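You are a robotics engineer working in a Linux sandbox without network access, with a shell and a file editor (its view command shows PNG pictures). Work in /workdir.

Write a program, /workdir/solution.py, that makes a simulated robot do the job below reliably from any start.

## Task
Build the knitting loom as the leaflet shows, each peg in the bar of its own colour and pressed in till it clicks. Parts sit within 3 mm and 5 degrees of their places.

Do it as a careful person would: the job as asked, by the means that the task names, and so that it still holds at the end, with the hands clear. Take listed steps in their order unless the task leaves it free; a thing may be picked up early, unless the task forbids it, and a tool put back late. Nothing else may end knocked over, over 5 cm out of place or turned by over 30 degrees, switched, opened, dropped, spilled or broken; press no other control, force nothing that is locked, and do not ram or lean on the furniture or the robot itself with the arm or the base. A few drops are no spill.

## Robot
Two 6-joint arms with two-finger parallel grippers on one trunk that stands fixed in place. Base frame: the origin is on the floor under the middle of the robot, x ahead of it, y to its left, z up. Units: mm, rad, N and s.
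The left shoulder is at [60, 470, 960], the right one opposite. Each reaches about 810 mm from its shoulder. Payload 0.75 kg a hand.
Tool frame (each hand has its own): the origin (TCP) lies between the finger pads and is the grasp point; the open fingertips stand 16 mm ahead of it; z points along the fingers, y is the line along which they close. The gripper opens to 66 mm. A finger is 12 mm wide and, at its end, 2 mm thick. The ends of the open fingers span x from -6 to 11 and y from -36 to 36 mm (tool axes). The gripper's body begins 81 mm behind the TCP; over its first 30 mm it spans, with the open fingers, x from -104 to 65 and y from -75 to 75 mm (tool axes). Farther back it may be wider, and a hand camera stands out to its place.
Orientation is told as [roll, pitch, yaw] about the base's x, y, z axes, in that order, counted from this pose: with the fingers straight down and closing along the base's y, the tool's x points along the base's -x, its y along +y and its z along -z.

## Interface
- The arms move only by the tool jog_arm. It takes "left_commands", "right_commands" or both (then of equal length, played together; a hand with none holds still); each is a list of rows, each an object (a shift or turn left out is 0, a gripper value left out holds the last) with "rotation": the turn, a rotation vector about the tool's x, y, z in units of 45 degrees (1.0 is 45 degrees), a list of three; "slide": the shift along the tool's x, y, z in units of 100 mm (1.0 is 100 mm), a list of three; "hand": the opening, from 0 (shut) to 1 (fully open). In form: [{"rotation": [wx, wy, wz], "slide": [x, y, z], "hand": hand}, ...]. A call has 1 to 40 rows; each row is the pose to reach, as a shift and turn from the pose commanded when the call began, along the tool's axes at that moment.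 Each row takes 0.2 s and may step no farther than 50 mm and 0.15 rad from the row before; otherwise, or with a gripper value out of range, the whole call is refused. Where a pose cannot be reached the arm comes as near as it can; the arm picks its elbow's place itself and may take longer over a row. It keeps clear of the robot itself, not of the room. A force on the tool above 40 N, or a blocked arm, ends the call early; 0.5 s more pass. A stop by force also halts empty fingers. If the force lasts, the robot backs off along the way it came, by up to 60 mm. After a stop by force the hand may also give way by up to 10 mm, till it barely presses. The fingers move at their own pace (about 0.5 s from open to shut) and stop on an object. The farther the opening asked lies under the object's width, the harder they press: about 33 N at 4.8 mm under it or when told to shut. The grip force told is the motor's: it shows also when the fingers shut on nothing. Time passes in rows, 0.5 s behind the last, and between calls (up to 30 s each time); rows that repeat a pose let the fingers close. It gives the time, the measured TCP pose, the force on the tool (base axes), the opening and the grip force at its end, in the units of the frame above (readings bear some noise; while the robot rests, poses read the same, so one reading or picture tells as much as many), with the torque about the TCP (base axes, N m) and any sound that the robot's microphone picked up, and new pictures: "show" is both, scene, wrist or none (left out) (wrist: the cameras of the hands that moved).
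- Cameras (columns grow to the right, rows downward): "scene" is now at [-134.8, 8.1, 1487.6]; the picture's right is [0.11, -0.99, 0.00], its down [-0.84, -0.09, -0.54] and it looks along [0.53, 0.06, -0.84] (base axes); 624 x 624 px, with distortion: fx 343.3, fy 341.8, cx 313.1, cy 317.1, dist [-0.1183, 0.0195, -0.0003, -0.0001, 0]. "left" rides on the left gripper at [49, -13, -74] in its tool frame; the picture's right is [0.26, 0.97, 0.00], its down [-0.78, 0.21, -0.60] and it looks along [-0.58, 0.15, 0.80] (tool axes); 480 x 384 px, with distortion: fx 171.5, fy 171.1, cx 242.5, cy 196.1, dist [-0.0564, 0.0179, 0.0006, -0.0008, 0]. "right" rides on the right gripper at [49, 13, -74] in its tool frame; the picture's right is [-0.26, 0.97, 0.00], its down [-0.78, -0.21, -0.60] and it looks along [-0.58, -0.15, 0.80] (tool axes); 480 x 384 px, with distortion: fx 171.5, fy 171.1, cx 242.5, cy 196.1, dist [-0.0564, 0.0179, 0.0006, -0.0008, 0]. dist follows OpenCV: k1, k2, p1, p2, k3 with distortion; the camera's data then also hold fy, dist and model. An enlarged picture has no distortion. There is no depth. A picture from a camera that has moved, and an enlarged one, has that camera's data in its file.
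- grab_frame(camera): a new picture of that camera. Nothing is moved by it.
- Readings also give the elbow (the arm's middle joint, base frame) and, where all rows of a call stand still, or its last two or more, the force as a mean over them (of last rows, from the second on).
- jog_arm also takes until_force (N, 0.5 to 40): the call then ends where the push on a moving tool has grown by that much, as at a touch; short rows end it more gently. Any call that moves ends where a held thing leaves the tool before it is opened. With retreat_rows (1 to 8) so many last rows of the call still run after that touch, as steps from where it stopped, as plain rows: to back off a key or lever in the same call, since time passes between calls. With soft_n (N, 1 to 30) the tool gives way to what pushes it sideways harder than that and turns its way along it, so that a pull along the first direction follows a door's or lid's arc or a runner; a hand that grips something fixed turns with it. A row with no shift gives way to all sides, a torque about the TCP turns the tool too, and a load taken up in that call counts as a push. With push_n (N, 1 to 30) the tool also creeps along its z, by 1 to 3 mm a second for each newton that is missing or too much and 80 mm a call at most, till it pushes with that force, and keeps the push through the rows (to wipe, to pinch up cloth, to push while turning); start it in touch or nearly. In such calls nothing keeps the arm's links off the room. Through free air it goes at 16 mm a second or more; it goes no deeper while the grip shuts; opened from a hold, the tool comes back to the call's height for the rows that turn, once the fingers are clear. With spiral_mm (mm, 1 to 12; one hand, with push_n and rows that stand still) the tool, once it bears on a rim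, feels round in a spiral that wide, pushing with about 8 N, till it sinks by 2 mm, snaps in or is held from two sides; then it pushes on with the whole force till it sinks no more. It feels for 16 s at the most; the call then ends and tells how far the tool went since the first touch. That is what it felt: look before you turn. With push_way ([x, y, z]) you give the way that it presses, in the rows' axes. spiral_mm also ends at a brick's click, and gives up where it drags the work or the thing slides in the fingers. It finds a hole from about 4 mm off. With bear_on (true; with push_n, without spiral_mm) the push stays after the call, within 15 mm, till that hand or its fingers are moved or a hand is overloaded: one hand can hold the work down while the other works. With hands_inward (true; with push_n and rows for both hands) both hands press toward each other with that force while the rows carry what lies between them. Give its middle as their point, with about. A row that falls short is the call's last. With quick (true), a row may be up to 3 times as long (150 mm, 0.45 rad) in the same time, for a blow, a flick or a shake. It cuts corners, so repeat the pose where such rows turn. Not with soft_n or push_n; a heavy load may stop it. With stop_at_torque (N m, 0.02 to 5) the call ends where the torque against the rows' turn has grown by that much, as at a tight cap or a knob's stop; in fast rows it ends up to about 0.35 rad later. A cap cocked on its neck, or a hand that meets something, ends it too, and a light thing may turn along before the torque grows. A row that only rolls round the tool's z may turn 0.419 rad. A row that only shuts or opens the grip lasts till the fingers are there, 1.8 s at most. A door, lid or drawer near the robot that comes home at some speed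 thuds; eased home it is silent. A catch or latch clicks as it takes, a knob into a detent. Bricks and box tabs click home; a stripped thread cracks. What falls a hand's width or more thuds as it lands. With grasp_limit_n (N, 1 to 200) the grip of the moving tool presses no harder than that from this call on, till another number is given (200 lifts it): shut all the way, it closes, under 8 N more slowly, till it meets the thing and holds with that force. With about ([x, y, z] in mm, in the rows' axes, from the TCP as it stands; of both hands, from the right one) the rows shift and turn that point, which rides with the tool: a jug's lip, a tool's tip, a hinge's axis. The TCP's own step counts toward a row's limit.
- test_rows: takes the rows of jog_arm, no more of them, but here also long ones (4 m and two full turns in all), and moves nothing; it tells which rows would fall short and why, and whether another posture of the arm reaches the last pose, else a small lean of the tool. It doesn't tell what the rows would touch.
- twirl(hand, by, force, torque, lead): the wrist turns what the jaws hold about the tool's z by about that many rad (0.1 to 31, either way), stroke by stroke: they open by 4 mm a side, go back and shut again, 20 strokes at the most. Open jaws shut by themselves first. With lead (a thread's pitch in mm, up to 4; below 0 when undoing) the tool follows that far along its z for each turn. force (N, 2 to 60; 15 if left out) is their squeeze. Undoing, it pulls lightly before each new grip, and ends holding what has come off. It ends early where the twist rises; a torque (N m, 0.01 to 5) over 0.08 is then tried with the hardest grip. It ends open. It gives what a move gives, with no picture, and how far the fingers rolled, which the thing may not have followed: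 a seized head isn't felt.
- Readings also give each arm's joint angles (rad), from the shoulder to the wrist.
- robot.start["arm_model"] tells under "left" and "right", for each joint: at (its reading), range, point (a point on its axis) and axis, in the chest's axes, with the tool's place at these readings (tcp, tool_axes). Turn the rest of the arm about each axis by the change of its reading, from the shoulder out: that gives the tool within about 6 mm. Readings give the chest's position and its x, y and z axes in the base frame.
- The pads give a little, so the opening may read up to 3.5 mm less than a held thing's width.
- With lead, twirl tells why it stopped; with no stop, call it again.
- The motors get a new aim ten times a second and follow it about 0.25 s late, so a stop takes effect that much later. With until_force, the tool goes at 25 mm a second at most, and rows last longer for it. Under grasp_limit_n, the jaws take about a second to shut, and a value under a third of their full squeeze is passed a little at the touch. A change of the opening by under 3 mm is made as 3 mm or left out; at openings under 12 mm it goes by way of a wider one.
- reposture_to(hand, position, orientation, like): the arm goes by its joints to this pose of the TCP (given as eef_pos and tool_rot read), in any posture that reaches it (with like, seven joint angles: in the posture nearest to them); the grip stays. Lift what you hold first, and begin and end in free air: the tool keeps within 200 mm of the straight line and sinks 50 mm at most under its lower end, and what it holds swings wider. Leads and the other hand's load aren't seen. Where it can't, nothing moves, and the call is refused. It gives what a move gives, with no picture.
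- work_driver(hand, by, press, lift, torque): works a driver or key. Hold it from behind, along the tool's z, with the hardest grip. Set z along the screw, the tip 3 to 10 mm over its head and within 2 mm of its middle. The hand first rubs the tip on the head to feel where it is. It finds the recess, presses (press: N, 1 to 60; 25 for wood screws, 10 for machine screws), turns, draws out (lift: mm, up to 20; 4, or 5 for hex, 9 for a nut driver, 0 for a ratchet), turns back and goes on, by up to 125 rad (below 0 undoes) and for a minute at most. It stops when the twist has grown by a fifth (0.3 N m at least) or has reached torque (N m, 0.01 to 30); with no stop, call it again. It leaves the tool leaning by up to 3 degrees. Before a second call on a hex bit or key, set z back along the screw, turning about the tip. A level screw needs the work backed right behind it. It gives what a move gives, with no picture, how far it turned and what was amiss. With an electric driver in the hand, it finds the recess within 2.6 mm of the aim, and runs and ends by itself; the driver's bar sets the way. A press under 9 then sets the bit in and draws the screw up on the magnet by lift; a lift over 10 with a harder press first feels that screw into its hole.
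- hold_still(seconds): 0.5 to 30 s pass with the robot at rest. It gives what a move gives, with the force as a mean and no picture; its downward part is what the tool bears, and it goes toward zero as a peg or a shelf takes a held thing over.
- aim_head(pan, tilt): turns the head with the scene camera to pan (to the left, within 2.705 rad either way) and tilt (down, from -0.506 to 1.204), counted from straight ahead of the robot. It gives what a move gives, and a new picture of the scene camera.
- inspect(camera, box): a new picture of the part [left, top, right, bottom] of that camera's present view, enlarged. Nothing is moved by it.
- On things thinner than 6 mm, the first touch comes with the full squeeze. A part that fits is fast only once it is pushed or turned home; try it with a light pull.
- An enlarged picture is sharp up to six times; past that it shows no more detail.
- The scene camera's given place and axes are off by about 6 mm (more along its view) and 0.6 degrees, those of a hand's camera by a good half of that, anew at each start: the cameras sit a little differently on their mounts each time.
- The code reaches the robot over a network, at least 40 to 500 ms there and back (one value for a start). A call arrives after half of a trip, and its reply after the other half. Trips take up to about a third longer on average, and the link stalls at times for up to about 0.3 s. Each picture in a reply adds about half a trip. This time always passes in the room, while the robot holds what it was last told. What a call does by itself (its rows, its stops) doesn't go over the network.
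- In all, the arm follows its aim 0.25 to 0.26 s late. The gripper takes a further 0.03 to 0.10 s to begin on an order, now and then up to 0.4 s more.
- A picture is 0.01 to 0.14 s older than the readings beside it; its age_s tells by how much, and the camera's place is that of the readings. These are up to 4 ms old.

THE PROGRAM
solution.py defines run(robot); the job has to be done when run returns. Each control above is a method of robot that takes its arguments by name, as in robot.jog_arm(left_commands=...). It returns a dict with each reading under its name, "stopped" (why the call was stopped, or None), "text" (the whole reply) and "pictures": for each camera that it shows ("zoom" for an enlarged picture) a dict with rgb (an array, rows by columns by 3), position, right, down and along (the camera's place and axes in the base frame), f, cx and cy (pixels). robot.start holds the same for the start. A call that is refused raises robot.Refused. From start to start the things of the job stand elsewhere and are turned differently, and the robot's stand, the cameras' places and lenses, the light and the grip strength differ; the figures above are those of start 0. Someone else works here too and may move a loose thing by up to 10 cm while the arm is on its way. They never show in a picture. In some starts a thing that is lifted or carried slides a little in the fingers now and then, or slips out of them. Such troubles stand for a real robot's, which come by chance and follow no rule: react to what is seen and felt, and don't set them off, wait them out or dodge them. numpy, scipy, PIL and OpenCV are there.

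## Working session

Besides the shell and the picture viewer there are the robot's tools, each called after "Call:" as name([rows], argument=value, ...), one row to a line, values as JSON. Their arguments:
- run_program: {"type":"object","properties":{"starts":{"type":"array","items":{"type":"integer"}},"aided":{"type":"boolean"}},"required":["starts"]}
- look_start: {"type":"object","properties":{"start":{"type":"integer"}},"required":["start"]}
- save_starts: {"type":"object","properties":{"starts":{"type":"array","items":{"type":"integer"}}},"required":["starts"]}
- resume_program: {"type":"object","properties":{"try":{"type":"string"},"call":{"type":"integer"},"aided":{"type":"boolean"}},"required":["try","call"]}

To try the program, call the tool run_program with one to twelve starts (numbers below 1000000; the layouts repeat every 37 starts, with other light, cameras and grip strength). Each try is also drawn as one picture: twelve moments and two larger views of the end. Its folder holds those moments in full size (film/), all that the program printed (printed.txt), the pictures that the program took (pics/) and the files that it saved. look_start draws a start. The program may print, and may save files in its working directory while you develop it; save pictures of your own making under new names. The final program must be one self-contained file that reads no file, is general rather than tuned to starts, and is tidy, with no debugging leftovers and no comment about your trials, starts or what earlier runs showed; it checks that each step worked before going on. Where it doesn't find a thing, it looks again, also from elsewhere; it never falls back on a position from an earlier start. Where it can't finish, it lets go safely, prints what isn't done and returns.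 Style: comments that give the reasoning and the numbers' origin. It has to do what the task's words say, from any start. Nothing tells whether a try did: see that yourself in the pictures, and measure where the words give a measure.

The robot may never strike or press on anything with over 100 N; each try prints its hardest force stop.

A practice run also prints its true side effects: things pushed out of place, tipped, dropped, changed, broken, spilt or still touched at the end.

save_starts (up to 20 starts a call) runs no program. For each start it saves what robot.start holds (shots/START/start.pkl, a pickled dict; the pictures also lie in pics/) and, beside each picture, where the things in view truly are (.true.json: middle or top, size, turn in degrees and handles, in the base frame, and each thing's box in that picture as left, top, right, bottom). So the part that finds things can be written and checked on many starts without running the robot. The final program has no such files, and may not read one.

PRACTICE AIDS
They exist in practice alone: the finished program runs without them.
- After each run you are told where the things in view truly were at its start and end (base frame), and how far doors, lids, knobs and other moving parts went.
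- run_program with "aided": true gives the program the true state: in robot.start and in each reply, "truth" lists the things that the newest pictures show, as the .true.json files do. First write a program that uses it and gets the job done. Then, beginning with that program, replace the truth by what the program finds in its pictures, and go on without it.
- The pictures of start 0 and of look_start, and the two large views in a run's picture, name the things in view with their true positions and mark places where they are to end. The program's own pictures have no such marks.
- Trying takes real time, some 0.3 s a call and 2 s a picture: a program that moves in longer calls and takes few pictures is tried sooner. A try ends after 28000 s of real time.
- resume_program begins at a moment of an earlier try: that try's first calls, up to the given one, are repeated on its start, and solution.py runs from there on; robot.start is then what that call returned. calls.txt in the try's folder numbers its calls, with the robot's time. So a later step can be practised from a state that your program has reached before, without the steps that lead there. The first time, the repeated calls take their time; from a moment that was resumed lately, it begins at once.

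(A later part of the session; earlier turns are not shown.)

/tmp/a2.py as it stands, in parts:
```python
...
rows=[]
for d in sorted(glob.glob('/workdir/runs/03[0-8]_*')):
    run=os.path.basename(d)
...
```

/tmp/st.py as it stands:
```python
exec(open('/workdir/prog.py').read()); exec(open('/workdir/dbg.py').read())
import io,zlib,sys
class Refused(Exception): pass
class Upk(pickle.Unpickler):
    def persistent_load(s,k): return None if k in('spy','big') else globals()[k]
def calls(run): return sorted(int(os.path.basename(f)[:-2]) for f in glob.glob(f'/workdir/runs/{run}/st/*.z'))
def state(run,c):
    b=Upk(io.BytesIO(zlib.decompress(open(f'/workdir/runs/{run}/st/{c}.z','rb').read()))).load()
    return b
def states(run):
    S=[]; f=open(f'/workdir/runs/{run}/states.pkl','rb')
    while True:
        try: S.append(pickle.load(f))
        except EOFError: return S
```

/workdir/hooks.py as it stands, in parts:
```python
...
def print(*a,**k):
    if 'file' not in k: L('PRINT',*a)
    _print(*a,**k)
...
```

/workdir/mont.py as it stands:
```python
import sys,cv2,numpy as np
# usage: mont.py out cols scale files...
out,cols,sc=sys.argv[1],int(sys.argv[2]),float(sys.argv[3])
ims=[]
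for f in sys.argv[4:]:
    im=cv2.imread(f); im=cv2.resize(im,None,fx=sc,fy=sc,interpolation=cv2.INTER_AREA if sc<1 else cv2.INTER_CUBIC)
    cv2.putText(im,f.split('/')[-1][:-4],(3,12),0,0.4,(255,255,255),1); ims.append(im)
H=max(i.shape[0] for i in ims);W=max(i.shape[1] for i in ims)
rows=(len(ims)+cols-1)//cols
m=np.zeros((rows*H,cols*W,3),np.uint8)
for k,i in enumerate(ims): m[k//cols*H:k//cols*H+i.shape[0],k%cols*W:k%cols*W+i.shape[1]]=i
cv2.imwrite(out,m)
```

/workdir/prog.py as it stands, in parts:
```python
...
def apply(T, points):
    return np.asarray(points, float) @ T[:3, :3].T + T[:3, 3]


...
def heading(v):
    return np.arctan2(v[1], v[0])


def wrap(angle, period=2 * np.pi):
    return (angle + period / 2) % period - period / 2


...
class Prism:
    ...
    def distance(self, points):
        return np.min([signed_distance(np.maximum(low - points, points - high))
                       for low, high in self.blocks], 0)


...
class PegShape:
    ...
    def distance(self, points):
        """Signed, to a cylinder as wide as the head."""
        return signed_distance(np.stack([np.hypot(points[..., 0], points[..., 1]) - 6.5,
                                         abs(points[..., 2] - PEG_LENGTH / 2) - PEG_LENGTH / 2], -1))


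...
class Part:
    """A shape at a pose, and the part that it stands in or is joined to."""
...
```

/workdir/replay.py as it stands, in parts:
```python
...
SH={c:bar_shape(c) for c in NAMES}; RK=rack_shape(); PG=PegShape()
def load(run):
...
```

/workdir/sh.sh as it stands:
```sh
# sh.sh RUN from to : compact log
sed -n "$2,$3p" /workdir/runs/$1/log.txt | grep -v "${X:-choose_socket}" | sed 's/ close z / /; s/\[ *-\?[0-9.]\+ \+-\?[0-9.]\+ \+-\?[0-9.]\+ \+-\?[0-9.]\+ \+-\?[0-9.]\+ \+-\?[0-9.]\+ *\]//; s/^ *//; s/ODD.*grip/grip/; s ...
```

Call:
run_program(starts=[113,114,116,117,118,119,120,124,129,121], aided=true)

```text
start 113: the program ran to its end; ended at 1228 s after 651 calls; force stops 0; side effects: none; picture: runs/039_start113/film.png
truly, at the start (base frame, mm): loom bar middle [425.0, 167.0, 749.0], turned 6.0 degrees; loom bar middle [479.0, 81.0, 749.0], turned -3.0 degrees; loom bar middle [357.0, 63.0, 749.0], turned 91.0 degrees; loom bar middle [615.0, 146.0, 749.0], turned 123.0 degrees; loom peg middle [447.0, -72.0, 770.0], turned 72.0 degrees; loom peg middle [550.0, -105.0, 770.0], turned 72.0 degrees; loom peg middle [425.0, -25.0, 770.0], turned 72.0 degrees; loom peg middle [528.0, -58.0, 770.0], turned 72.0 degrees; loom peg middle [493.0, -47.0, 770.0], turned 72.0 degrees; loom peg middle [596.0, -80.0, 770.0], turned 72.0 degrees; loom peg middle [516.0, -94.0, 770.0], turned 72.0 degrees; loom peg middle [584.0, -117.0, 770.0], turned 72.0 degrees; loom peg middle [459.0, -36.0, 770.0], turned 72.0 degrees; loom peg middle [482.0, -83.0, 770.0], turned 72.0 degrees; loom peg middle [562.0, -69.0, 770.0], turned 72.0 degrees; loom peg middle [413.0, -61.0, 770.0], turned 72.0 degrees
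truly, at the end (base frame, mm): loom bar middle [339.0, 116.0, 749.0], turned 33.0 degrees; loom bar middle [388.0, 41.0, 749.0], turned 33.0 degrees; loom bar middle [326.0, 54.0, 749.0], turned 123.0 degrees; loom bar middle [401.0, 103.0, 749.0], turned 123.0 degrees; loom peg middle [327.0, 108.0, 768.0], turned -31.0 degrees; loom peg middle [301.0, 91.0, 768.0], turned 114.0 degrees; loom peg middle [401.0, 49.0, 768.0], turned 63.0 degrees; loom peg middle [426.0, 65.0, 768.0], turned 86.0 degrees; loom peg middle [377.0, 141.0, 768.0], turned 63.0 degrees; loom peg middle [352.0, 124.0, 768.0], turned 80.0 degrees; loom peg middle [480.0, -41.0, 766.0], turned 98.0 degrees; loom peg middle [351.0, 16.0, 768.0], turned 78.0 degrees; loom peg middle [459.0, -35.0, 770.0], turned 71.0 degrees; loom peg middle [481.0, -83.0, 770.0], turned 72.0 degrees; loom peg middle [561.0, -71.0, 770.0], turned 71.0 degrees; loom peg middle [413.0, -58.0, 770.0], turned 56.0 degrees
Looking again: the fingers are empty.
The teal peg has slipped out of the fingers.
Looking again: the fingers are empty.
The pink peg has slipped out of the fingers.
Looking again: the fingers are empty.
The teal peg has slipped out of the fingers.
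Looking again: the fingers are empty.
Looking again: stopped in row 1 (right hand): the held thing left the tool; the commanded pose is now the measured one.
Looking again: cannot make out how the pink peg lies.
Looking again: cannot make out how the pink peg lies.
Looking again: cannot make out how the pink peg lies.
Looking again: cannot make out how the pink peg lies.
Looking again: cannot make out how the pink peg lies.
Looking again: cannot make out how the pink peg lies.
Looking again: cannot make out how the pink peg lies.
Looking again: cannot make out how the pink peg lies.
Not done: a pink peg

start 114: the program ran to its end; ended at 1090 s after 592 calls; force stops 0; side effects: none; picture: runs/039_start114/film.png
truly, at the start (base frame, mm): loom bar middle [460.0, 190.0, 749.0], turned 9.0 degrees; loom bar middle [464.0, 98.0, 749.0], turned -32.0 degrees; loom bar middle [332.0, 165.0, 749.0], turned 84.0 degrees; loom bar middle [611.0, 116.0, 749.0], turned 85.0 degrees; loom peg middle [457.0, -103.0, 770.0], turned 106.0 degrees; loom peg middle [561.0, -73.0, 770.0], turned 106.0 degrees; loom peg middle [412.0, -76.0, 770.0], turned 106.0 degrees; loom peg middle [516.0, -47.0, 770.0], turned 106.0 degrees; loom peg middle [482.0, -56.0, 770.0], turned 106.0 degrees; loom peg middle [586.0, -27.0, 770.0], turned 106.0 degrees; loom peg middle [527.0, -83.0, 770.0], turned 106.0 degrees; loom peg middle [596.0, -64.0, 770.0], turned 106.0 degrees; loom peg middle [447.0, -66.0, 770.0], turned 106.0 degrees; loom peg middle [492.0, -93.0, 770.0], turned 106.0 degrees; loom peg middle [551.0, -37.0, 770.0], turned 106.0 degrees; loom peg middle [423.0, -113.0, 770.0], turned 106.0 degrees
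truly, at the end (base frame, mm): loom bar middle [393.0, 76.0, 749.0], turned -46.0 degrees; loom bar middle [329.0, 14.0, 749.0], turned -45.0 degrees; loom bar middle [329.0, 77.0, 749.0], turned 44.0 degrees; loom bar middle [392.0, 13.0, 749.0], turned 44.0 degrees; loom peg middle [425.0, 44.0, 768.0], turned 119.0 degrees; loom peg middle [404.0, 66.0, 768.0], turned 43.0 degrees; loom peg middle [360.0, -18.0, 768.0], turned 127.0 degrees; loom peg middle [318.0, 24.0, 768.0], turned 137.0 degrees; loom peg middle [361.0, 108.0, 768.0], turned 125.0 degrees; loom peg middle [382.0, 87.0, 768.0], turned -112.0 degrees; loom peg middle [297.0, 46.0, 768.0], turned 133.0 degrees; loom peg middle [339.0, 3.0, 768.0], turned 108.0 degrees; loom peg middle [449.0, -64.0, 770.0], turned 105.0 degrees; loom peg middle [493.0, -91.0, 770.0], turned 105.0 degrees; loom peg middle [553.0, -37.0, 770.0], turned 105.0 degrees; loom peg middle [424.0, -110.0, 770.0], turned 105.0 degrees
Looking again: the fingers are empty.
The teal peg has slipped out of the fingers.
Looking again: the fingers are empty.
The teal peg has slipped out of the fingers.
Looking again: the fingers are empty.
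The teal peg has slipped out of the fingers.
The loom is built: four bars joined and twelve pegs clicked in.

start 116: the program ran to its end; ended at 1043 s after 581 calls; force stops 0; side effects: none; picture: runs/039_start116/film.png
truly, at the start (base frame, mm): loom bar middle [448.0, 144.0, 749.0], turned 5.0 degrees; loom bar middle [474.0, 37.0, 749.0], turned -9.0 degrees; loom bar middle [316.0, 83.0, 749.0], turned 120.0 degrees; loom bar middle [600.0, 141.0, 749.0], turned 97.0 degrees; loom peg middle [412.0, -91.0, 770.0], turned 89.0 degrees; loom peg middle [520.0, -92.0, 770.0], turned 89.0 degrees; loom peg middle [377.0, -53.0, 770.0], turned 89.0 degrees; loom peg middle [485.0, -54.0, 770.0], turned 89.0 degrees; loom peg middle [449.0, -53.0, 770.0], turned 89.0 degrees; loom peg middle [557.0, -55.0, 770.0], turned 89.0 degrees; loom peg middle [484.0, -92.0, 770.0], turned 89.0 degrees; loom peg middle [556.0, -93.0, 770.0], turned 89.0 degrees; loom peg middle [413.0, -53.0, 770.0], turned 89.0 degrees; loom peg middle [448.0, -91.0, 770.0], turned 89.0 degrees; loom peg middle [521.0, -54.0, 770.0], turned 89.0 degrees; loom peg middle [376.0, -91.0, 770.0], turned 89.0 degrees
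truly, at the end (base frame, mm): loom bar middle [381.0, 121.0, 749.0], turned -18.0 degrees; loom bar middle [354.0, 35.0, 749.0], turned -18.0 degrees; loom bar middle [325.0, 92.0, 749.0], turned -108.0 degrees; loom bar middle [410.0, 64.0, 749.0], turned 72.0 degrees; loom peg middle [339.0, 135.0, 768.0], turned 125.0 degrees; loom peg middle [367.0, 126.0, 768.0], turned -128.0 degrees; loom peg middle [340.0, 40.0, 768.0], turned 78.0 degrees; loom peg middle [397.0, 21.0, 768.0], turned 103.0 degrees; loom peg middle [424.0, 107.0, 768.0], turned 143.0 degrees; loom peg middle [396.0, 116.0, 768.0], turned 118.0 degrees; loom peg middle [311.0, 49.0, 768.0], turned 116.0 degrees; loom peg middle [368.0, 31.0, 768.0], turned 91.0 degrees; loom peg middle [418.0, -62.0, 770.0], turned 76.0 degrees; loom peg middle [455.0, -98.0, 770.0], turned 76.0 degrees; loom peg middle [525.0, -59.0, 770.0], turned 91.0 degrees; loom peg middle [383.0, -100.0, 770.0], turned 78.0 degrees
Looking again: cannot make out the teal bar.
Looking again: stopped in row 1 (left hand): the held thing left the tool; the commanded pose is now the measured one.
The purple bar has slipped out of the fingers.
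Looking again: the fingers are empty.
The teal peg has slipped out of the fingers.
Looking again: cannot make out the teal peg.
Looking again: the fingers are empty.
The teal peg has slipped out of the fingers.
Looking again: the fingers are empty.
The teal peg has slipped out of the fingers.
The loom is built: four bars joined and twelve pegs clicked in.

start 117: the program ran to its end; ended at 1123 s after 644 calls; force stops 0; side effects: none; picture: runs/039_start117/film.png
truly, at the start (base frame, mm): loom bar middle [430.0, 179.0, 749.0], turned 18.0 degrees; loom bar middle [435.0, 79.0, 749.0], turned -2.0 degrees; loom bar middle [334.0, 69.0, 749.0], turned 90.0 degrees; loom bar middle [552.0, 82.0, 749.0], turned 85.0 degrees; loom peg middle [421.0, -102.0, 770.0], turned 93.0 degrees; loom peg middle [529.0, -96.0, 770.0], turned 93.0 degrees; loom peg middle [383.0, -66.0, 770.0], turned 93.0 degrees; loom peg middle [491.0, -60.0, 770.0], turned 93.0 degrees; loom peg middle [455.0, -62.0, 770.0], turned 93.0 degrees; loom peg middle [563.0, -56.0, 770.0], turned 93.0 degrees; loom peg middle [493.0, -98.0, 770.0], turned 93.0 degrees; loom peg middle [565.0, -94.0, 770.0], turned 93.0 degrees; loom peg middle [419.0, -64.0, 770.0], turned 93.0 degrees; loom peg middle [457.0, -100.0, 770.0], turned 93.0 degrees; loom peg middle [527.0, -58.0, 770.0], turned 93.0 degrees; loom peg middle [385.0, -104.0, 770.0], turned 93.0 degrees
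truly, at the end (base frame, mm): loom bar middle [364.0, 103.0, 749.0], turned -4.0 degrees; loom bar middle [358.0, 13.0, 749.0], turned -4.0 degrees; loom bar middle [316.0, 61.0, 749.0], turned 86.0 degrees; loom bar middle [406.0, 55.0, 749.0], turned 86.0 degrees; loom peg middle [349.0, 104.0, 768.0], turned 157.0 degrees; loom peg middle [408.0, 100.0, 768.0], turned 128.0 degrees; loom peg middle [313.0, 16.0, 768.0], turned 94.0 degrees; loom peg middle [373.0, 12.0, 768.0], turned 147.0 degrees; loom peg middle [319.0, 106.0, 768.0], turned 142.0 degrees; loom peg middle [379.0, 102.0, 768.0], turned 124.0 degrees; loom peg middle [343.0, 14.0, 768.0], turned -160.0 degrees; loom peg middle [403.0, 10.0, 768.0], turned 121.0 degrees; loom peg middle [433.0, -73.0, 770.0], turned 109.0 degrees; loom peg middle [472.0, -108.0, 770.0], turned 111.0 degrees; loom peg middle [541.0, -66.0, 770.0], turned 110.0 degrees; loom peg middle [400.0, -114.0, 770.0], turned 81.0 degrees
Looking again: the fingers are empty.
The pink peg has slipped out of the fingers.
Looking again: the fingers are empty.
The pink peg has slipped out of the fingers.
Looking again: the fingers are empty.
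The pink peg has slipped out of the fingers.
Looking again: the arm falls short.
Looking again: cannot make out the rack.
Looking again: cannot make out the rack.
Looking again: the arm falls short.
The loom is built: four bars joined and twelve pegs clicked in.

start 118: the program ran to its end; ended at 938 s after 463 calls; force stops 0; side effects: none; picture: runs/039_start118/film.png
truly, at the start (base frame, mm): loom bar middle [456.0, 178.0, 749.0], turned 1.0 degrees; loom bar middle [489.0, 83.0, 749.0], turned -2.0 degrees; loom bar middle [306.0, 193.0, 749.0], turned 105.0 degrees; loom bar middle [607.0, 100.0, 749.0], turned 105.0 degrees; loom peg middle [388.0, -87.0, 770.0], turned 99.0 degrees; loom peg middle [495.0, -70.0, 770.0], turned 99.0 degrees; loom peg middle [347.0, -55.0, 770.0], turned 99.0 degrees; loom peg middle [453.0, -38.0, 770.0], turned 99.0 degrees; loom peg middle [418.0, -44.0, 770.0], turned 99.0 degrees; loom peg middle [525.0, -27.0, 770.0], turned 99.0 degrees; loom peg middle [459.0, -76.0, 770.0], turned 99.0 degrees; loom peg middle [530.0, -65.0, 770.0], turned 99.0 degrees; loom peg middle [382.0, -49.0, 770.0], turned 99.0 degrees; loom peg middle [424.0, -81.0, 770.0], turned 99.0 degrees; loom peg middle [489.0, -33.0, 770.0], turned 99.0 degrees; loom peg middle [353.0, -93.0, 770.0], turned 99.0 degrees
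truly, at the end (base frame, mm): loom bar middle [347.0, 96.0, 749.0], turned 9.0 degrees; loom bar middle [363.0, 7.0, 749.0], turned 9.0 degrees; loom bar middle [310.0, 44.0, 749.0], turned 100.0 degrees; loom bar middle [399.0, 59.0, 749.0], turned 100.0 degrees; loom peg middle [391.0, 103.0, 768.0], turned 86.0 degrees; loom peg middle [302.0, 88.0, 768.0], turned -103.0 degrees; loom peg middle [407.0, 14.0, 768.0], turned 88.0 degrees; loom peg middle [318.0, -1.0, 768.0], turned 42.0 degrees; loom peg middle [426.0, 74.0, 746.0], turned -145.0 degrees; loom peg middle [611.0, -65.0, 746.0], turned -80.0 degrees; loom peg middle [369.0, 199.0, 746.0], turned -94.0 degrees; loom peg middle [524.0, -89.0, 776.0], turned 109.0 degrees; loom peg middle [382.0, -54.0, 770.0], turned 82.0 degrees; loom peg middle [421.0, -91.0, 770.0], turned 79.0 degrees; loom peg middle [490.0, -47.0, 770.0], turned 80.0 degrees; loom peg middle [349.0, -94.0, 770.0], turned 84.0 degrees
Looking again: cannot make out the pink bar.
Looking again: something holds the hand up.
solution.py:483: RuntimeWarning: divide by zero encountered in divide
  stride = 0.1 / dot(normal, view.project(point + 0.1 * side) - pixel)
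solution.py:72: RuntimeWarning: invalid value encountered in divide
  return v / np.maximum(np.linalg.norm(v, axis=-1, keepdims=True), 1e-12)
Looking again: the fingers are empty.
The teal peg has slipped out of the fingers.
Looking again: the fingers are empty.
The pink peg has slipped out of the fingers.
Looking again: the arm falls short.
Looking again: no way to stand the teal peg up.
Looking again: no way to stand the teal peg up.
Looking again: no way to stand the teal peg up.
Looking again: no way to stand the teal peg up.
Looking again: no way to stand the teal peg up.
Looking again: no way to stand the teal peg up.
Looking again: no way to stand the teal peg up.
Not done: a pink peg, a pink peg, a teal peg, a teal peg

start 119: the program ran to its end; ended at 956 s after 466 calls; force stops 0; side effects: none; picture: runs/039_start119/film.png
truly, at the start (base frame, mm): loom bar middle [452.0, 133.0, 749.0], turned -17.0 degrees; loom bar middle [438.0, 44.0, 749.0], turned 15.0 degrees; loom bar middle [338.0, 167.0, 749.0], turned 101.0 degrees; loom bar middle [621.0, 86.0, 749.0], turned 116.0 degrees; loom peg middle [400.0, -73.0, 770.0], turned 83.0 degrees; loom peg middle [507.0, -87.0, 770.0], turned 83.0 degrees; loom peg middle [369.0, -31.0, 770.0], turned 83.0 degrees; loom peg middle [476.0, -45.0, 770.0], turned 83.0 degrees; loom peg middle [440.0, -40.0, 770.0], turned 83.0 degrees; loom peg middle [547.0, -54.0, 770.0], turned 83.0 degrees; loom peg middle [471.0, -83.0, 770.0], turned 83.0 degrees; loom peg middle [543.0, -92.0, 770.0], turned 83.0 degrees; loom peg middle [405.0, -36.0, 770.0], turned 83.0 degrees; loom peg middle [435.0, -78.0, 770.0], turned 83.0 degrees; loom peg middle [512.0, -50.0, 770.0], turned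 83.0 degrees; loom peg middle [364.0, -69.0, 770.0], turned 83.0 degrees
truly, at the end (base frame, mm): loom bar middle [360.0, 126.0, 749.0], turned -8.0 degrees; loom bar middle [349.0, 37.0, 749.0], turned -8.0 degrees; loom bar middle [310.0, 87.0, 749.0], turned 83.0 degrees; loom bar middle [399.0, 75.0, 749.0], turned 83.0 degrees; loom peg middle [405.0, 119.0, 768.0], turned 99.0 degrees; loom peg middle [315.0, 132.0, 768.0], turned 125.0 degrees; loom peg middle [370.0, -26.0, 770.0], turned 81.0 degrees; loom peg middle [393.0, 31.0, 768.0], turned 95.0 degrees; loom peg middle [788.0, -10.0, 746.0], turned -172.0 degrees; loom peg middle [440.0, -37.0, 770.0], turned 106.0 degrees; loom peg middle [469.0, -81.0, 770.0], turned 81.0 degrees; loom peg middle [304.0, 43.0, 768.0], turned 110.0 degrees; loom peg middle [405.0, -32.0, 770.0], turned 81.0 degrees; loom peg middle [434.0, -75.0, 770.0], turned 81.0 degrees; loom peg middle [511.0, -50.0, 770.0], turned 81.0 degrees; loom peg middle [363.0, -63.0, 770.0], turned 81.0 degrees
Looking again: cannot make out the teal bar.
Looking again: the fingers are empty.
The teal peg has slipped out of the fingers.
Looking again: the fingers are empty.
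The teal peg has slipped out of the fingers.
Looking again: the fingers do not get down round the teal peg.
Looking again: cannot find all the parts.
Looking again: no grip on the teal peg.
Looking again: no grip on the teal peg.
Looking again: no grip on the teal peg.
Looking again: no grip on the teal peg.
Looking again: cannot find all the parts.
Looking again: cannot find all the parts.
Looking again: cannot find all the parts.
Not done: a pink peg, a pink peg, a teal peg, a teal peg

start 120: the program ran to its end; ended at 1103 s after 659 calls; force stops 0; side effects: none; picture: runs/039_start120/film.png
truly, at the start (base frame, mm): loom bar middle [428.0, 169.0, 749.0], turned -4.0 degrees; loom bar middle [441.0, 68.0, 749.0], turned -19.0 degrees; loom bar middle [303.0, 186.0, 749.0], turned 86.0 degrees; loom bar middle [572.0, 166.0, 749.0], turned 58.0 degrees; loom peg middle [412.0, -59.0, 770.0], turned 85.0 degrees; loom peg middle [519.0, -68.0, 770.0], turned 85.0 degrees; loom peg middle [379.0, -18.0, 770.0], turned 85.0 degrees; loom peg middle [487.0, -27.0, 770.0], turned 85.0 degrees; loom peg middle [451.0, -24.0, 770.0], turned 85.0 degrees; loom peg middle [559.0, -33.0, 770.0], turned 85.0 degrees; loom peg middle [484.0, -65.0, 770.0], turned 85.0 degrees; loom peg middle [555.0, -71.0, 770.0], turned 85.0 degrees; loom peg middle [415.0, -21.0, 770.0], turned 85.0 degrees; loom peg middle [448.0, -62.0, 770.0], turned 85.0 degrees; loom peg middle [523.0, -30.0, 770.0], turned 85.0 degrees; loom peg middle [376.0, -56.0, 770.0], turned 85.0 degrees
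truly, at the end (base frame, mm): loom bar middle [395.0, 138.0, 749.0], turned -10.0 degrees; loom bar middle [379.0, 50.0, 749.0], turned -11.0 degrees; loom bar middle [343.0, 102.0, 749.0], turned 79.0 degrees; loom bar middle [431.0, 86.0, 749.0], turned 79.0 degrees; loom peg middle [381.0, 141.0, 768.0], turned -158.0 degrees; loom peg middle [351.0, 146.0, 768.0], turned 138.0 degrees; loom peg middle [364.0, 53.0, 768.0], turned 166.0 degrees; loom peg middle [423.0, 41.0, 768.0], turned 86.0 degrees; loom peg middle [440.0, 130.0, 768.0], turned 103.0 degrees; loom peg middle [410.0, 135.0, 768.0], turned 72.0 degrees; loom peg middle [335.0, 58.0, 768.0], turned 112.0 degrees; loom peg middle [393.0, 47.0, 768.0], turned 92.0 degrees; loom peg middle [416.0, -18.0, 770.0], turned 85.0 degrees; loom peg middle [449.0, -59.0, 770.0], turned 85.0 degrees; loom peg middle [524.0, -28.0, 770.0], turned 85.0 degrees; loom peg middle [378.0, -53.0, 770.0], turned 85.0 degrees
Looking again: the yellow bar does not go into its place.
Looking again: the fingers are empty.
The teal peg has slipped out of the fingers.
Looking again: the fingers are empty.
The pink peg has slipped out of the fingers.
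Looking again: the fingers are empty.
The teal peg has slipped out of the fingers.
The loom is built: four bars joined and twelve pegs clicked in.

start 124: the program ran to its end; ended at 1027 s after 586 calls; force stops 0; side effects: none; picture: runs/039_start124/film.png
truly, at the start (base frame, mm): loom bar middle [433.0, 193.0, 749.0], turned 9.0 degrees; loom bar middle [483.0, 81.0, 749.0], turned 5.0 degrees; loom bar middle [285.0, 74.0, 749.0], turned 95.0 degrees; loom bar middle [590.0, 66.0, 749.0], turned 101.0 degrees; loom peg middle [425.0, -120.0, 770.0], turned 92.0 degrees; loom peg middle [533.0, -116.0, 770.0], turned 92.0 degrees; loom peg middle [388.0, -83.0, 770.0], turned 92.0 degrees; loom peg middle [495.0, -79.0, 770.0], turned 92.0 degrees; loom peg middle [459.0, -81.0, 770.0], turned 92.0 degrees; loom peg middle [567.0, -77.0, 770.0], turned 92.0 degrees; loom peg middle [497.0, -117.0, 770.0], turned 92.0 degrees; loom peg middle [569.0, -115.0, 770.0], turned 92.0 degrees; loom peg middle [423.0, -82.0, 770.0], turned 92.0 degrees; loom peg middle [461.0, -118.0, 770.0], turned 92.0 degrees; loom peg middle [531.0, -78.0, 770.0], turned 92.0 degrees; loom peg middle [389.0, -121.0, 770.0], turned 92.0 degrees
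truly, at the end (base frame, mm): loom bar middle [381.0, 92.0, 749.0], turned -25.0 degrees; loom bar middle [343.0, 11.0, 749.0], turned -25.0 degrees; loom bar middle [321.0, 71.0, 749.0], turned 65.0 degrees; loom bar middle [403.0, 32.0, 749.0], turned 65.0 degrees; loom peg middle [422.0, 73.0, 768.0], turned 67.0 degrees; loom peg middle [368.0, 99.0, 768.0], turned 8.0 degrees; loom peg middle [357.0, 5.0, 768.0], turned 42.0 degrees; loom peg middle [302.0, 30.0, 768.0], turned 116.0 degrees; loom peg middle [395.0, 86.0, 768.0], turned 117.0 degrees; loom peg middle [340.0, 111.0, 768.0], turned 140.0 degrees; loom peg middle [384.0, -8.0, 768.0], turned 108.0 degrees; loom peg middle [330.0, 17.0, 768.0], turned -109.0 degrees; loom peg middle [422.0, -82.0, 770.0], turned 91.0 degrees; loom peg middle [458.0, -119.0, 770.0], turned 91.0 degrees; loom peg middle [530.0, -80.0, 770.0], turned 91.0 degrees; loom peg middle [387.0, -119.0, 770.0], turned 90.0 degrees
Looking again: the fingers are empty.
The teal peg has slipped out of the fingers.
Looking again: the fingers are empty.
The teal peg has slipped out of the fingers.
Looking again: the fingers are empty.
The pink peg has slipped out of the fingers.
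The loom is built: four bars joined and twelve pegs clicked in.

start 129: the program ran to its end; ended at 966 s after 499 calls; force stops 0; side effects: none; picture: runs/039_start129/film.png
truly, at the start (base frame, mm): loom bar middle [427.0, 173.0, 749.0], turned -25.0 degrees; loom bar middle [411.0, 60.0, 749.0], turned -34.0 degrees; loom bar middle [297.0, 96.0, 749.0], turned 89.0 degrees; loom bar middle [601.0, 126.0, 749.0], turned 76.0 degrees; loom peg middle [441.0, -98.0, 770.0], turned 89.0 degrees; loom peg middle [549.0, -99.0, 770.0], turned 89.0 degrees; loom peg middle [406.0, -59.0, 770.0], turned 89.0 degrees; loom peg middle [514.0, -61.0, 770.0], turned 89.0 degrees; loom peg middle [478.0, -60.0, 770.0], turned 89.0 degrees; loom peg middle [586.0, -62.0, 770.0], turned 89.0 degrees; loom peg middle [513.0, -99.0, 770.0], turned 89.0 degrees; loom peg middle [585.0, -100.0, 770.0], turned 89.0 degrees; loom peg middle [442.0, -60.0, 770.0], turned 89.0 degrees; loom peg middle [477.0, -98.0, 770.0], turned 89.0 degrees; loom peg middle [550.0, -61.0, 770.0], turned 89.0 degrees; loom peg middle [405.0, -97.0, 770.0], turned 89.0 degrees
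truly, at the end (base frame, mm): loom bar middle [381.0, 109.0, 749.0], turned -19.0 degrees; loom bar middle [352.0, 24.0, 749.0], turned -19.0 degrees; loom bar middle [324.0, 81.0, 749.0], turned 71.0 degrees; loom bar middle [409.0, 52.0, 749.0], turned 71.0 degrees; loom peg middle [395.0, 105.0, 768.0], turned 114.0 degrees; loom peg middle [424.0, 95.0, 768.0], turned 113.0 degrees; loom peg middle [394.0, 10.0, 768.0], turned 78.0 degrees; loom peg middle [463.0, -22.0, 746.0], turned 166.0 degrees; loom peg middle [338.0, 124.0, 768.0], turned 136.0 degrees; loom peg middle [367.0, 114.0, 768.0], turned 123.0 degrees; loom peg middle [652.0, -11.0, 746.0], turned 7.0 degrees; loom peg middle [309.0, 39.0, 768.0], turned 118.0 degrees; loom peg middle [442.0, -63.0, 770.0], turned 88.0 degrees; loom peg middle [477.0, -101.0, 770.0], turned 88.0 degrees; loom peg middle [550.0, -66.0, 770.0], turned 89.0 degrees; loom peg middle [405.0, -100.0, 770.0], turned 88.0 degrees
Looking again: the fingers are empty.
The pink peg has slipped out of the fingers.
Looking again: the fingers are empty.
The pink peg has slipped out of the fingers.
Looking again: the arm falls short.
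Looking again: the arm falls short.
Looking again: the arm falls short.
Looking again: the arm falls short.
Looking again: the arm falls short.
Looking again: the arm falls short.
Looking again: the arm falls short.
Looking again: the arm falls short.
Not done: a pink peg, a pink peg

start 121: the program ran to its end; ended at 970 s after 547 calls; force stops 0; side effects: none; picture: runs/039_start121/film.png
truly, at the start (base frame, mm): loom bar middle [451.0, 160.0, 749.0], turned -23.0 degrees; loom bar middle [443.0, 66.0, 749.0], turned 22.0 degrees; loom bar middle [325.0, 88.0, 749.0], turned 113.0 degrees; loom bar middle [557.0, 88.0, 749.0], turned 104.0 degrees; loom peg middle [336.0, -64.0, 770.0], turned 85.0 degrees; loom peg middle [443.0, -73.0, 770.0], turned 85.0 degrees; loom peg middle [303.0, -23.0, 770.0], turned 85.0 degrees; loom peg middle [411.0, -32.0, 770.0], turned 85.0 degrees; loom peg middle [375.0, -29.0, 770.0], turned 85.0 degrees; loom peg middle [482.0, -38.0, 770.0], turned 85.0 degrees; loom peg middle [408.0, -70.0, 770.0], turned 85.0 degrees; loom peg middle [479.0, -76.0, 770.0], turned 85.0 degrees; loom peg middle [339.0, -26.0, 770.0], turned 85.0 degrees; loom peg middle [372.0, -67.0, 770.0], turned 85.0 degrees; loom peg middle [447.0, -35.0, 770.0], turned 85.0 degrees; loom peg middle [300.0, -61.0, 770.0], turned 85.0 degrees
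truly, at the end (base frame, mm): loom bar middle [361.0, 131.0, 749.0], turned -8.0 degrees; loom bar middle [349.0, 42.0, 749.0], turned -9.0 degrees; loom bar middle [310.0, 93.0, 749.0], turned 82.0 degrees; loom bar middle [399.0, 80.0, 749.0], turned 82.0 degrees; loom peg middle [346.0, 134.0, 768.0], turned 164.0 degrees; loom peg middle [376.0, 129.0, 768.0], turned 80.0 degrees; loom peg middle [364.0, 40.0, 768.0], turned 91.0 degrees; loom peg middle [334.0, 44.0, 768.0], turned -104.0 degrees; loom peg middle [405.0, 125.0, 768.0], turned 95.0 degrees; loom peg middle [316.0, 138.0, 768.0], turned 84.0 degrees; loom peg middle [394.0, 35.0, 768.0], turned 64.0 degrees; loom peg middle [305.0, 49.0, 768.0], turned 115.0 degrees; loom peg middle [339.0, -22.0, 770.0], turned 86.0 degrees; loom peg middle [371.0, -63.0, 770.0], turned 84.0 degrees; loom peg middle [446.0, -32.0, 770.0], turned 83.0 degrees; loom peg middle [299.0, -56.0, 770.0], turned 84.0 degrees
Looking again: cannot make out the pink bar.
Looking again: the fingers are empty.
The teal peg has slipped out of the fingers.
Looking again: the fingers are empty.
The pink peg has slipped out of the fingers.
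Looking again: the fingers are empty.
The teal peg has slipped out of the fingers.
The loom is built: four bars joined and twelve pegs clicked in.
```

```bash
cd /workdir && n=$(grep -n "holds the hand" runs/039_start118/log.txt | head -1 | cut -d: -f1); W=150 sh sh.sh 039_start118 $((n-22)) $((n+8)); echo; n=$(grep -n "does not go" runs/039_start120/log.txt | head -1 | cut -d: -f1); W=100 sh sh.sh 039_start120 $((n-14)) $((n+4)); sed -i 's/03\[0-8\]_/039_/' /tmp/a2.py; python3 /tmp/a2.py | tail -8
```

```text
miss 1.10 h26.2 a0.5 F[2. 4. 2.] w66.0 lag[-0.9 -2.3 -5.7] 
v016 c46 r close w OK pinkbarb 149:0.92 
miss 0.63 h23.0 a0.2 F[3. 4. 3.] w66.0 lag[-0.9 -2.6 -6.1] 
v017 c48 r close w OK pinkbarb 151:0.81 
miss 1.31 h-0.0 a0.1 F[-5. -3. 5.] w66.0 lag[-0.9 -2.6 -6.1] 
seek_held 105:0.02 [23.81 -0.39 14.12] x[-47.06 0.39 32.69] z[-32.69 0.28 -47.06] w19.6 
choose_aside 604.0 -68.0 56.8 (0.5s)
lay c51 t105 right
v018 c54 r wide w OK pinkbarb 96:0.98 grip [21.9 -0.8 15.7] [-30. 1. -49.]
v019 c56 r wide w OK pinkbarb 99:0.98 grip [22.1 -0.4 13.7] [-34. 0. -46.]
miss 2.23 h12.9 a4.8 F[11. 7. 4.] w19.6 lag[-1.3 -2.1 -5.8] 
v020 c58 r wide w OK pinkbarb 99:0.98 grip [22.1 -0.3 12.9] [-36. -0. -45.]
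miss 2.27 h11.7 a1.7 F[8. 5. 5.] w19.6 lag[-2. -3. -7.7] 
v021 c60 r wide w OK pinkbarb 98:0.97 grip [22. -0.2 11.7] [-39. -0. -42.]
miss 1.64 h12.5 a3.2 F[8. 4. 6.] w19.6 lag[-2.6 -3.7 -9.2] 
v022 c62 r wide w OK pinkbarb 101:0.93 grip [21.9 -0.1 10.6] [-41. -1. -40.]
miss 2.17 h12.5 a2.5 F[6. 4. 6.] w19.6 lag[ -3.3 -4.5 -11. ] 
v023 c64 r wide w OK pinkbarb 104:0.95 grip [21.9 -0.1 10.3] [-41. -1. -40.]
miss 1.79 h11.6 a0.5 F[-1. -0. 7.] w19.6 lag[ -3.7 -5.3 -13.6] 
v024 c66 r wide w OK pinkbarb 71:0.94 grip [21.2 0.2 7.6] [-46. -1. -34.]
miss 2.21 h15.6 a7.0 F[4. 3. 8.] w19.6 lag[ -3.7 -5.3 -13.6] 
v025 c69 r wide w OK pinkbarb 70:0.92 grip [21.2 0.2 7.5] [-46. -1. -34.]
PRINT Looking again: something holds the hand up.
survey c69 t140
v026 c73 h wide z OK tealbarb 138:0.99 yellowbb 226:0.97 purplebb 226:0.92 racka 1729:0.68 
fit_peg p1 c73 33 teal peg True [604.84 -71.64 745.6 ] axis [-0.87 0.49 0.02] host None perched False 180:0.83 TRUE [([604.0, -76.0, 746.0], 64.0, 89)
fit_peg p2 c73 46 teal peg True [ 502.48 -129.77 745.6 ] axis [0.72 0.69 0.02] host None perched False 161:0.66 TRUE [([501.0, -133.0, 746.0], 137.0, 
fit_peg p3 c73 29 pink peg True [541.2 -90.4 765.03] axis [ 0.83 -0.51 -0.21] host None perched True 167:0.77 TRUE [([529.0, -92.0, 776.0], 113.0, 24)
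v027 c73 h OK tealbarb 137:0.99 yellowbb 226:0.95 purplebb 225:0.97 racka 1382:0.82 tealpegp 180:0.85 tealpegp 177:0.52 pinkpegp 169:0.76 
v028 c74 h OK tealbarb 139:0.98 yellowbb 115:0.84 purplebb 0:0.50 racka 817:0.80 tealpegp 19:0.93 tealpegp 0:0.50 pinkpegp 63:0.57 
check_bars [1] 3.86 525.13 159.82 262.94 

v042 c121 l close w OK yellowbb 161:0.91 
miss 0.65 h-1.3 a0.4 F[-1. 0. 4.] w31.8 lag[-4.9 3. -5.8] 
seek_held 100:0.96 [ 2.95 0.02 18.35] x[57.3 0.23 0.44] z[ 0.44 0. -57.3 ] w18.8 
lay c124 t189 left
v043 c127 l wide w OK tealbarb 189:0.91 yellowbb 101:0.81 grip [ 2.9 0. 18.4] [ 0. 0. -57.]
v044 c129 l OK tealbarb 162:0.98 yellowbb 77:0.81 grip [ 2.9 0.1 18.3] [ 0. 0. -57.]
miss 0.64 h21.7 a0.4 F[ 1. -1. 3.] w18.8 lag[-4.2 2.7 -6. ] 
v045 c131 l OK tealbarb 158:0.97 yellowbb 77:0.82 grip [ 2.9 0.1 18.3] [ 0. 0. -57.]
miss 1.50 h12.1 a0.5 F[ 0. -2. 3.] w18.8 lag[-4.2 2.7 -6. ] 
notch_offset 1.20 
notch_offset 1.21 
v046 c133 l OK tealbarb 150:0.98 yellowbb 79:0.81 grip [ 2.9 0.1 18.3] [ 0. 0. -57.]
miss 2.08 h8.7 a0.6 F[-0. -0. 9.] w18.8 lag[-4.2 2.7 -6. ] 
notch_offset 1.96 
PRINT Looking again: the yellow bar does not go into its place.
survey c134 t202
v047 c138 h wide z OK tealbarb 245:0.86 pinkbarb 245:0.89 purplebb 239:0.96 racka 1709:0.86 
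v048 c139 h OK tealbarb 245:0.96 pinkbarb 242:0.87 purplebb 47:0.98 racka 335:0.89 ODD racka 335:0.8
check_bars [1, 2] 0.54 1.12 420.87 159.97 
outcome by offset
0 0.5 8 in 8 blocked 0 rose 0
0.5 0.8 8 in 8 blocked 0 rose 0
0.8 1 0 in 0 blocked 0 rose 0
1 1.2 3 in 3 blocked 0 rose 0
1.2 1.5 2 in 1 blocked 1 rose 0
1.5 2 0 in 0 blocked 0 rose 0
2 9 0 in 0 blocked 0 rose 0
```

```bash
cd /workdir && W=150 sh sh.sh 039_start118 4 50 | grep -v "^v0.*close w OK\|^miss"; python3 mont.py m.png 3 0.62 runs/039_start118/v0{08,13,17,19,23,26}.jpg
```

```text
seek teal bar True 458.6 178.4 1.1 232:0.16 (1.2s)
seek pink bar True 491.3 82.8 -2.5 247:0.34 (0.7s)
seek yellow bar True 307.4 193.5 -74.8 247:0.13 (1.3s)
seek purple bar True 610.6 99.6 -75.5 228:0.12 (1.1s)
seek rack True 439.3 -60.5 8.8 191:0.07 (2.1s)
v001 c6 h wide z OK tealbarb 240:0.95 pinkbarb 246:0.94 yellowbb 226:0.97 purplebb 226:0.95 racka 1767:0.84 
choose_site 352.0 52.0 8.6 (0.5s)
check_bars [] 93.27 17.64 108.96 83.84 
pick_bar c6 t7 teal bar
choose_bar_grasp left [ 3. 0. 20.] z[ 0. 0. -1.] y[0. 1. 0.] True strain 0.0 
DROPS [] [np.int64(1), np.int64(5), np.int64(11)]
locate (4.2s)
v002 c11 l wide w OK tealbarb 134:0.97 
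seek_held 100:0.95 [ 3.22 -0.06 18.56] x[-57.3 0.12 0.18] z[ -0.18 0.22 -57.3 ] w19.2 
lay c18 t36 left
v005 c21 l wide w OK tealbarb 100:0.97 grip [ 3.2 -0.1 18.5] [ -0. 0. -57.]
v006 c23 l wide w OK tealbarb 100:0.98 grip [ 3.2 -0.1 18.6] [ -0. 0. -57.]
v007 c25 l wide w OK tealbarb 99:0.94 grip [ 3.2 -0.1 18.6] [ -0. 0. -57.]
survey c27 t52
v008 c30 h wide z OK tealbarb 138:0.99 pinkbarb 244:0.93 yellowbb 226:0.95 purplebb 225:0.94 racka 1765:0.83 
check_bars [1] 0.83 94.18 147.36 128.67 
pick_bar c30 t58 pink bar
choose_bar_grasp left [ 1.93 0. 21.53] z[ 0.3 0. -0.96] y[0. 1. 0.] True strain 0.2 
v009 c33 l wide w NO pinkbarb 100:0.01 
v010 c33 l FIRST w NO pinkbarb 100:0.01 
PRINT Looking again: cannot make out the pink bar.
survey c33 t67
v011 c36 h wide z OK tealbarb 138:0.99 pinkbarb 245:0.00 yellowbb 226:0.97 purplebb 224:0.92 racka 1766:0.83 ODD pinkbarb 245:0.00 
seek pink bar True 528.8 8.8 -0.6 247:0.12 (0.6s)
v012 c36 h OK tealbarb 138:0.99 pinkbarb 246:0.98 yellowbb 226:0.97 purplebb 224:0.92 racka 1766:0.83 
v013 c37 h OK tealbarb 139:0.98 pinkbarb 191:0.78 yellowbb 111:0.95 purplebb 0:0.50 racka 1599:0.82 
check_bars [1] 0.78 89.10 144.21 175.13 
pick_bar c37 t74 pink bar
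choose_bar_grasp right [11.84 1.2 25.09] z[ 0.51 0.22 -0.83] y[-0.52 0.85 -0.1 ] False strain 3.4 (0.7s)
locate (2.4s)
v014 c42 r wide w OK pinkbarb 153:0.92 
```

View /workdir/m.png

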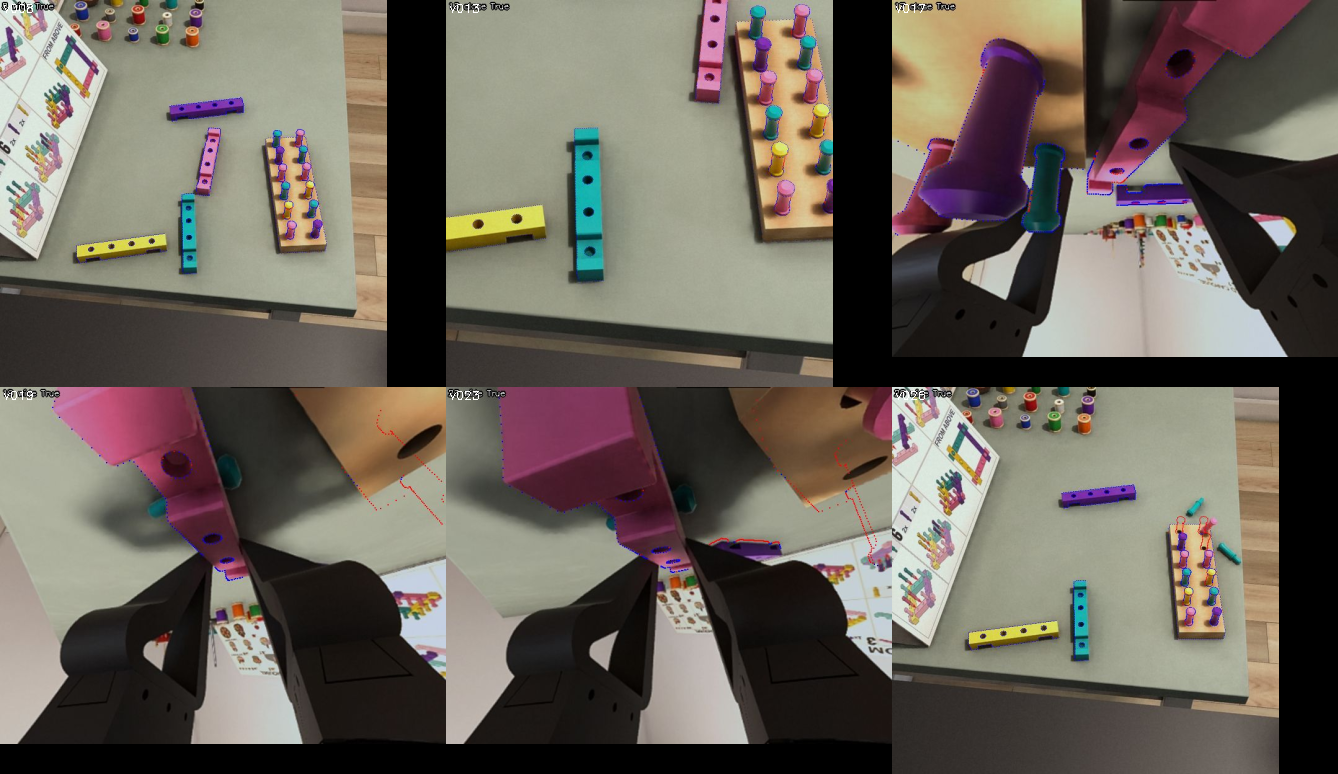

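```bash
cd /workdir && cat > /tmp/a7.py <<'E'
exec(open('/workdir/replay.py').read())
tot=0
for d in sorted(glob.glob('/workdir/runs/03[3-9]_*')):
    if not os.path.exists(d+'/states.pkl'): continue
    f=open(d+'/states.pkl','rb'); S=[]
    while True:
        try: S.append(pickle.load(f))
        except EOFError: break
    tot+=1; last=None; touched=set(); nheld=0; was=False
    for i,s in enumerate(S):
        if 'pre' not in s: break
        h=[k for k in s['pre']['held'] if k>=0]; touched|=set(h); nheld+=bool(h) and not was; was=bool(h)
        if s['pre']['side'] is None and s['ok'] and (i+1==len(S) or S[i+1]['pre']['side'] is not None):
            P=s['parts']
            if last:
                for k,(p,q) in enumerate(zip(P,last)):
                    dd=np.linalg.norm(p[2][:2,3]-q[2][:2,3])
                    if 'peg' not in p[0] and k not in touched and 8<dd<150 and not p[4] and not q[4] and p[0]==q[0]:
                        sh=lambda r:SH[r[1]] if 'bar' in r[0] else RK
                        pts=apply(p[2],[(x,y,5) for x in np.linspace(-66,66,23) for y in(-10,10)])
                        gap=min((Part(sh(r),r[2]).distance(pts).min(),r[0]) for r in P if r is not p and 'peg' not in r[0])
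                        print(d[-12:].lstrip('s/'),i,'lifts',nheld,p[0],'%.0f mm %.0f deg'%(dd,np.degrees(wrap(heading(p[2][:3,0])-heading(q[2][:3,0]),np.pi))),p[2][:2,3].round(),'gap %.0f %s'%gap)
            last=P; touched=set(h)
print(tot)
E
python3 /tmp/a7.py
```

```text
033_start0 157 lifts 18 teal bar 11 mm -1 deg [360. 108.] gap 1 purple bar
033_start0 157 lifts 18 pink bar 11 mm -1 deg [410.  33.] gap 1 yellow bar
033_start0 157 lifts 18 yellow bar 11 mm -0 deg [347.  46.] gap -4 pink bar
033_start0 157 lifts 18 purple bar 11 mm -0 deg [423.  95.] gap -4 pink bar
033_start10 167 lifts 18 teal bar 9 mm -0 deg [364. 129.] gap 1 yellow bar
033_start10 167 lifts 18 pink bar 9 mm -0 deg [353.  39.] gap 1 yellow bar
033_start10 167 lifts 18 yellow bar 9 mm -0 deg [314.  91.] gap -4 teal bar
033_start10 167 lifts 18 purple bar 9 mm -0 deg [403.  78.] gap -4 teal bar
033_start12 238 lifts 23 teal bar 10 mm -1 deg [351. 145.] gap 1 yellow bar
033_start12 238 lifts 23 pink bar 11 mm -0 deg [353.  55.] gap 1 yellow bar
033_start12 238 lifts 23 yellow bar 11 mm 2 deg [307. 100.] gap -4 teal bar
033_start12 238 lifts 23 purple bar 10 mm 2 deg [397. 100.] gap -4 teal bar
033_start14 190 lifts 20 teal bar 12 mm -0 deg [379.  92.] gap 1 purple bar
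033_start14 190 lifts 20 pink bar 12 mm -0 deg [340.  10.] gap 1 yellow bar
033_start14 190 lifts 20 yellow bar 12 mm 1 deg [319.  70.] gap -4 pink bar
033_start14 190 lifts 20 purple bar 12 mm 1 deg [400.  31.] gap -4 pink bar
033_start17 182 lifts 19 teal bar 10 mm -1 deg [365. 119.] gap 1 purple bar
033_start17 182 lifts 19 pink bar 9 mm -1 deg [351.  29.] gap 0 yellow bar
033_start17 182 lifts 19 yellow bar 10 mm -0 deg [314.  82.] gap -4 pink bar
033_start17 182 lifts 19 purple bar 8 mm -1 deg [402.  66.] gap -4 pink bar
033_start19 165 lifts 19 teal bar 12 mm -2 deg [384. 102.] gap 1 purple bar
033_start19 165 lifts 19 pink bar 11 mm -2 deg [343.  22.] gap 1 purple bar
033_start19 165 lifts 19 yellow bar 13 mm -1 deg [323.  83.] gap -4 teal bar
033_start19 165 lifts 19 purple bar 10 mm -1 deg [403.  41.] gap -4 teal bar
033_start40 195 lifts 19 pink bar 8 mm -1 deg [335.   8.] gap 1 yellow bar
033_start40 195 lifts 19 yellow bar 8 mm 2 deg [313.  68.] gap -4 teal bar
033_start44 197 lifts 21 teal bar 18 mm 2 deg [362. 113.] gap 1 purple bar
033_start44 197 lifts 21 pink bar 21 mm 2 deg [366.  23.] gap 1 purple bar
033_start44 197 lifts 21 yellow bar 18 mm 3 deg [319.  67.] gap -4 teal bar
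033_start44 197 lifts 21 purple bar 20 mm 3 deg [409.  69.] gap -4 teal bar
033_start5 12 lifts 1 teal bar 51 mm 0 deg [431. 116.] gap 33 pink bar
033_start5 228 lifts 22 teal bar 13 mm -0 deg [352. 122.] gap 1 purple bar
033_start5 228 lifts 22 pink bar 13 mm -0 deg [352.  32.] gap 1 yellow bar
033_start5 228 lifts 22 yellow bar 13 mm 0 deg [307.  77.] gap -4 teal bar
033_start5 228 lifts 22 purple bar 13 mm -0 deg [397.  77.] gap -4 teal bar
033_start53 89 lifts 7 purple bar 100 mm 1 deg [495.  40.] gap 28 rack
033_start53 326 lifts 26 teal bar 13 mm 3 deg [370. 104.] gap 1 purple bar
033_start53 326 lifts 26 pink bar 14 mm 4 deg [363.  14.] gap 1 yellow bar
033_start53 326 lifts 26 yellow bar 10 mm 4 deg [321.  63.] gap -4 pink bar
033_start53 326 lifts 26 purple bar 15 mm 3 deg [411.  55.] gap -4 pink bar
034_start76 212 lifts 19 pink bar 28 mm 15 deg [354.  21.] gap 1 purple bar
034_start76 212 lifts 19 yellow bar 20 mm 16 deg [329.  79.] gap -4 teal bar
034_start76 212 lifts 19 purple bar 19 mm 16 deg [412.  47.] gap -4 teal bar
034_start83 170 lifts 13 teal bar 24 mm -21 deg [419. 175.] gap 1 yellow bar
034_start83 170 lifts 13 pink bar 39 mm -20 deg [363. 104.] gap 1 purple bar
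034_start83 170 lifts 13 yellow bar 42 mm -21 deg [356. 168.] gap -4 teal bar
034_start83 170 lifts 13 purple bar 16 mm -21 deg [426. 111.] gap -4 teal bar
034_start83 230 lifts 14 teal bar 32 mm -19 deg [435. 144.] gap 1 yellow bar
034_start83 230 lifts 14 yellow bar 18 mm -19 deg [373. 161.] gap -4 teal bar
034_start83 230 lifts 14 purple bar 28 mm -19 deg [419.  83.] gap -4 teal bar
034_start83 255 lifts 14 teal bar 23 mm -13 deg [448. 125.] gap 1 yellow bar
034_start83 255 lifts 14 yellow bar 18 mm -13 deg [390. 155.] gap -4 teal bar
034_start83 255 lifts 14 purple bar 14 mm -13 deg [419.  69.] gap -4 teal bar
034_start92 67 lifts 9 pink bar 56 mm -0 deg [373. 128.] gap 31 teal bar
038_start112 4 lifts 0 yellow bar 55 mm 2 deg [318. 139.] gap 38 teal bar
038_start114 86 lifts 5 yellow bar 30 mm 0 deg [382. 223.] gap 89 teal bar
038_start115 29 lifts 2 pink bar 69 mm -2 deg [424. 229.] gap 19 teal bar
038_start118 12 lifts 1 pink bar 84 mm 2 deg [441.  14.] gap 18 rack
038_start119 4 lifts 0 yellow bar 60 mm 2 deg [332. 227.] gap 36 teal bar
038_start119 79 lifts 7 rack 10 mm 3 deg [468. -62.] gap 49 purple bar
038_start129 26 lifts 3 pink bar 57 mm -0 deg [460. 239.] gap 45 yellow bar
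039_start114 85 lifts 9 pink bar 12 mm -12 deg [327.  11.] gap 1 yellow bar
039_start114 85 lifts 9 yellow bar 8 mm -11 deg [328.  75.] gap -4 teal bar
039_start114 85 lifts 9 purple bar 10 mm -11 deg [391.  10.] gap -4 teal bar
039_start116 11 lifts 1 teal bar 73 mm 3 deg [379. 104.] gap 40 pink bar
039_start117 158 lifts 16 teal bar 10 mm 1 deg [346. 111.] gap 1 yellow bar
039_start117 158 lifts 16 pink bar 10 mm 2 deg [337.  21.] gap 1 purple bar
039_start117 158 lifts 16 yellow bar 9 mm 1 deg [296.  71.] gap -4 teal bar
039_start117 158 lifts 16 purple bar 11 mm 1 deg [386.  61.] gap -4 teal bar
039_start118 12 lifts 1 pink bar 83 mm 2 deg [529.   9.] gap 9 rack
039_start119 11 lifts 1 teal bar 66 mm -1 deg [516. 111.] gap 21 purple bar
039_start121 19 lifts 2 pink bar 83 mm -2 deg [376.  62.] gap 17 teal bar
46
```

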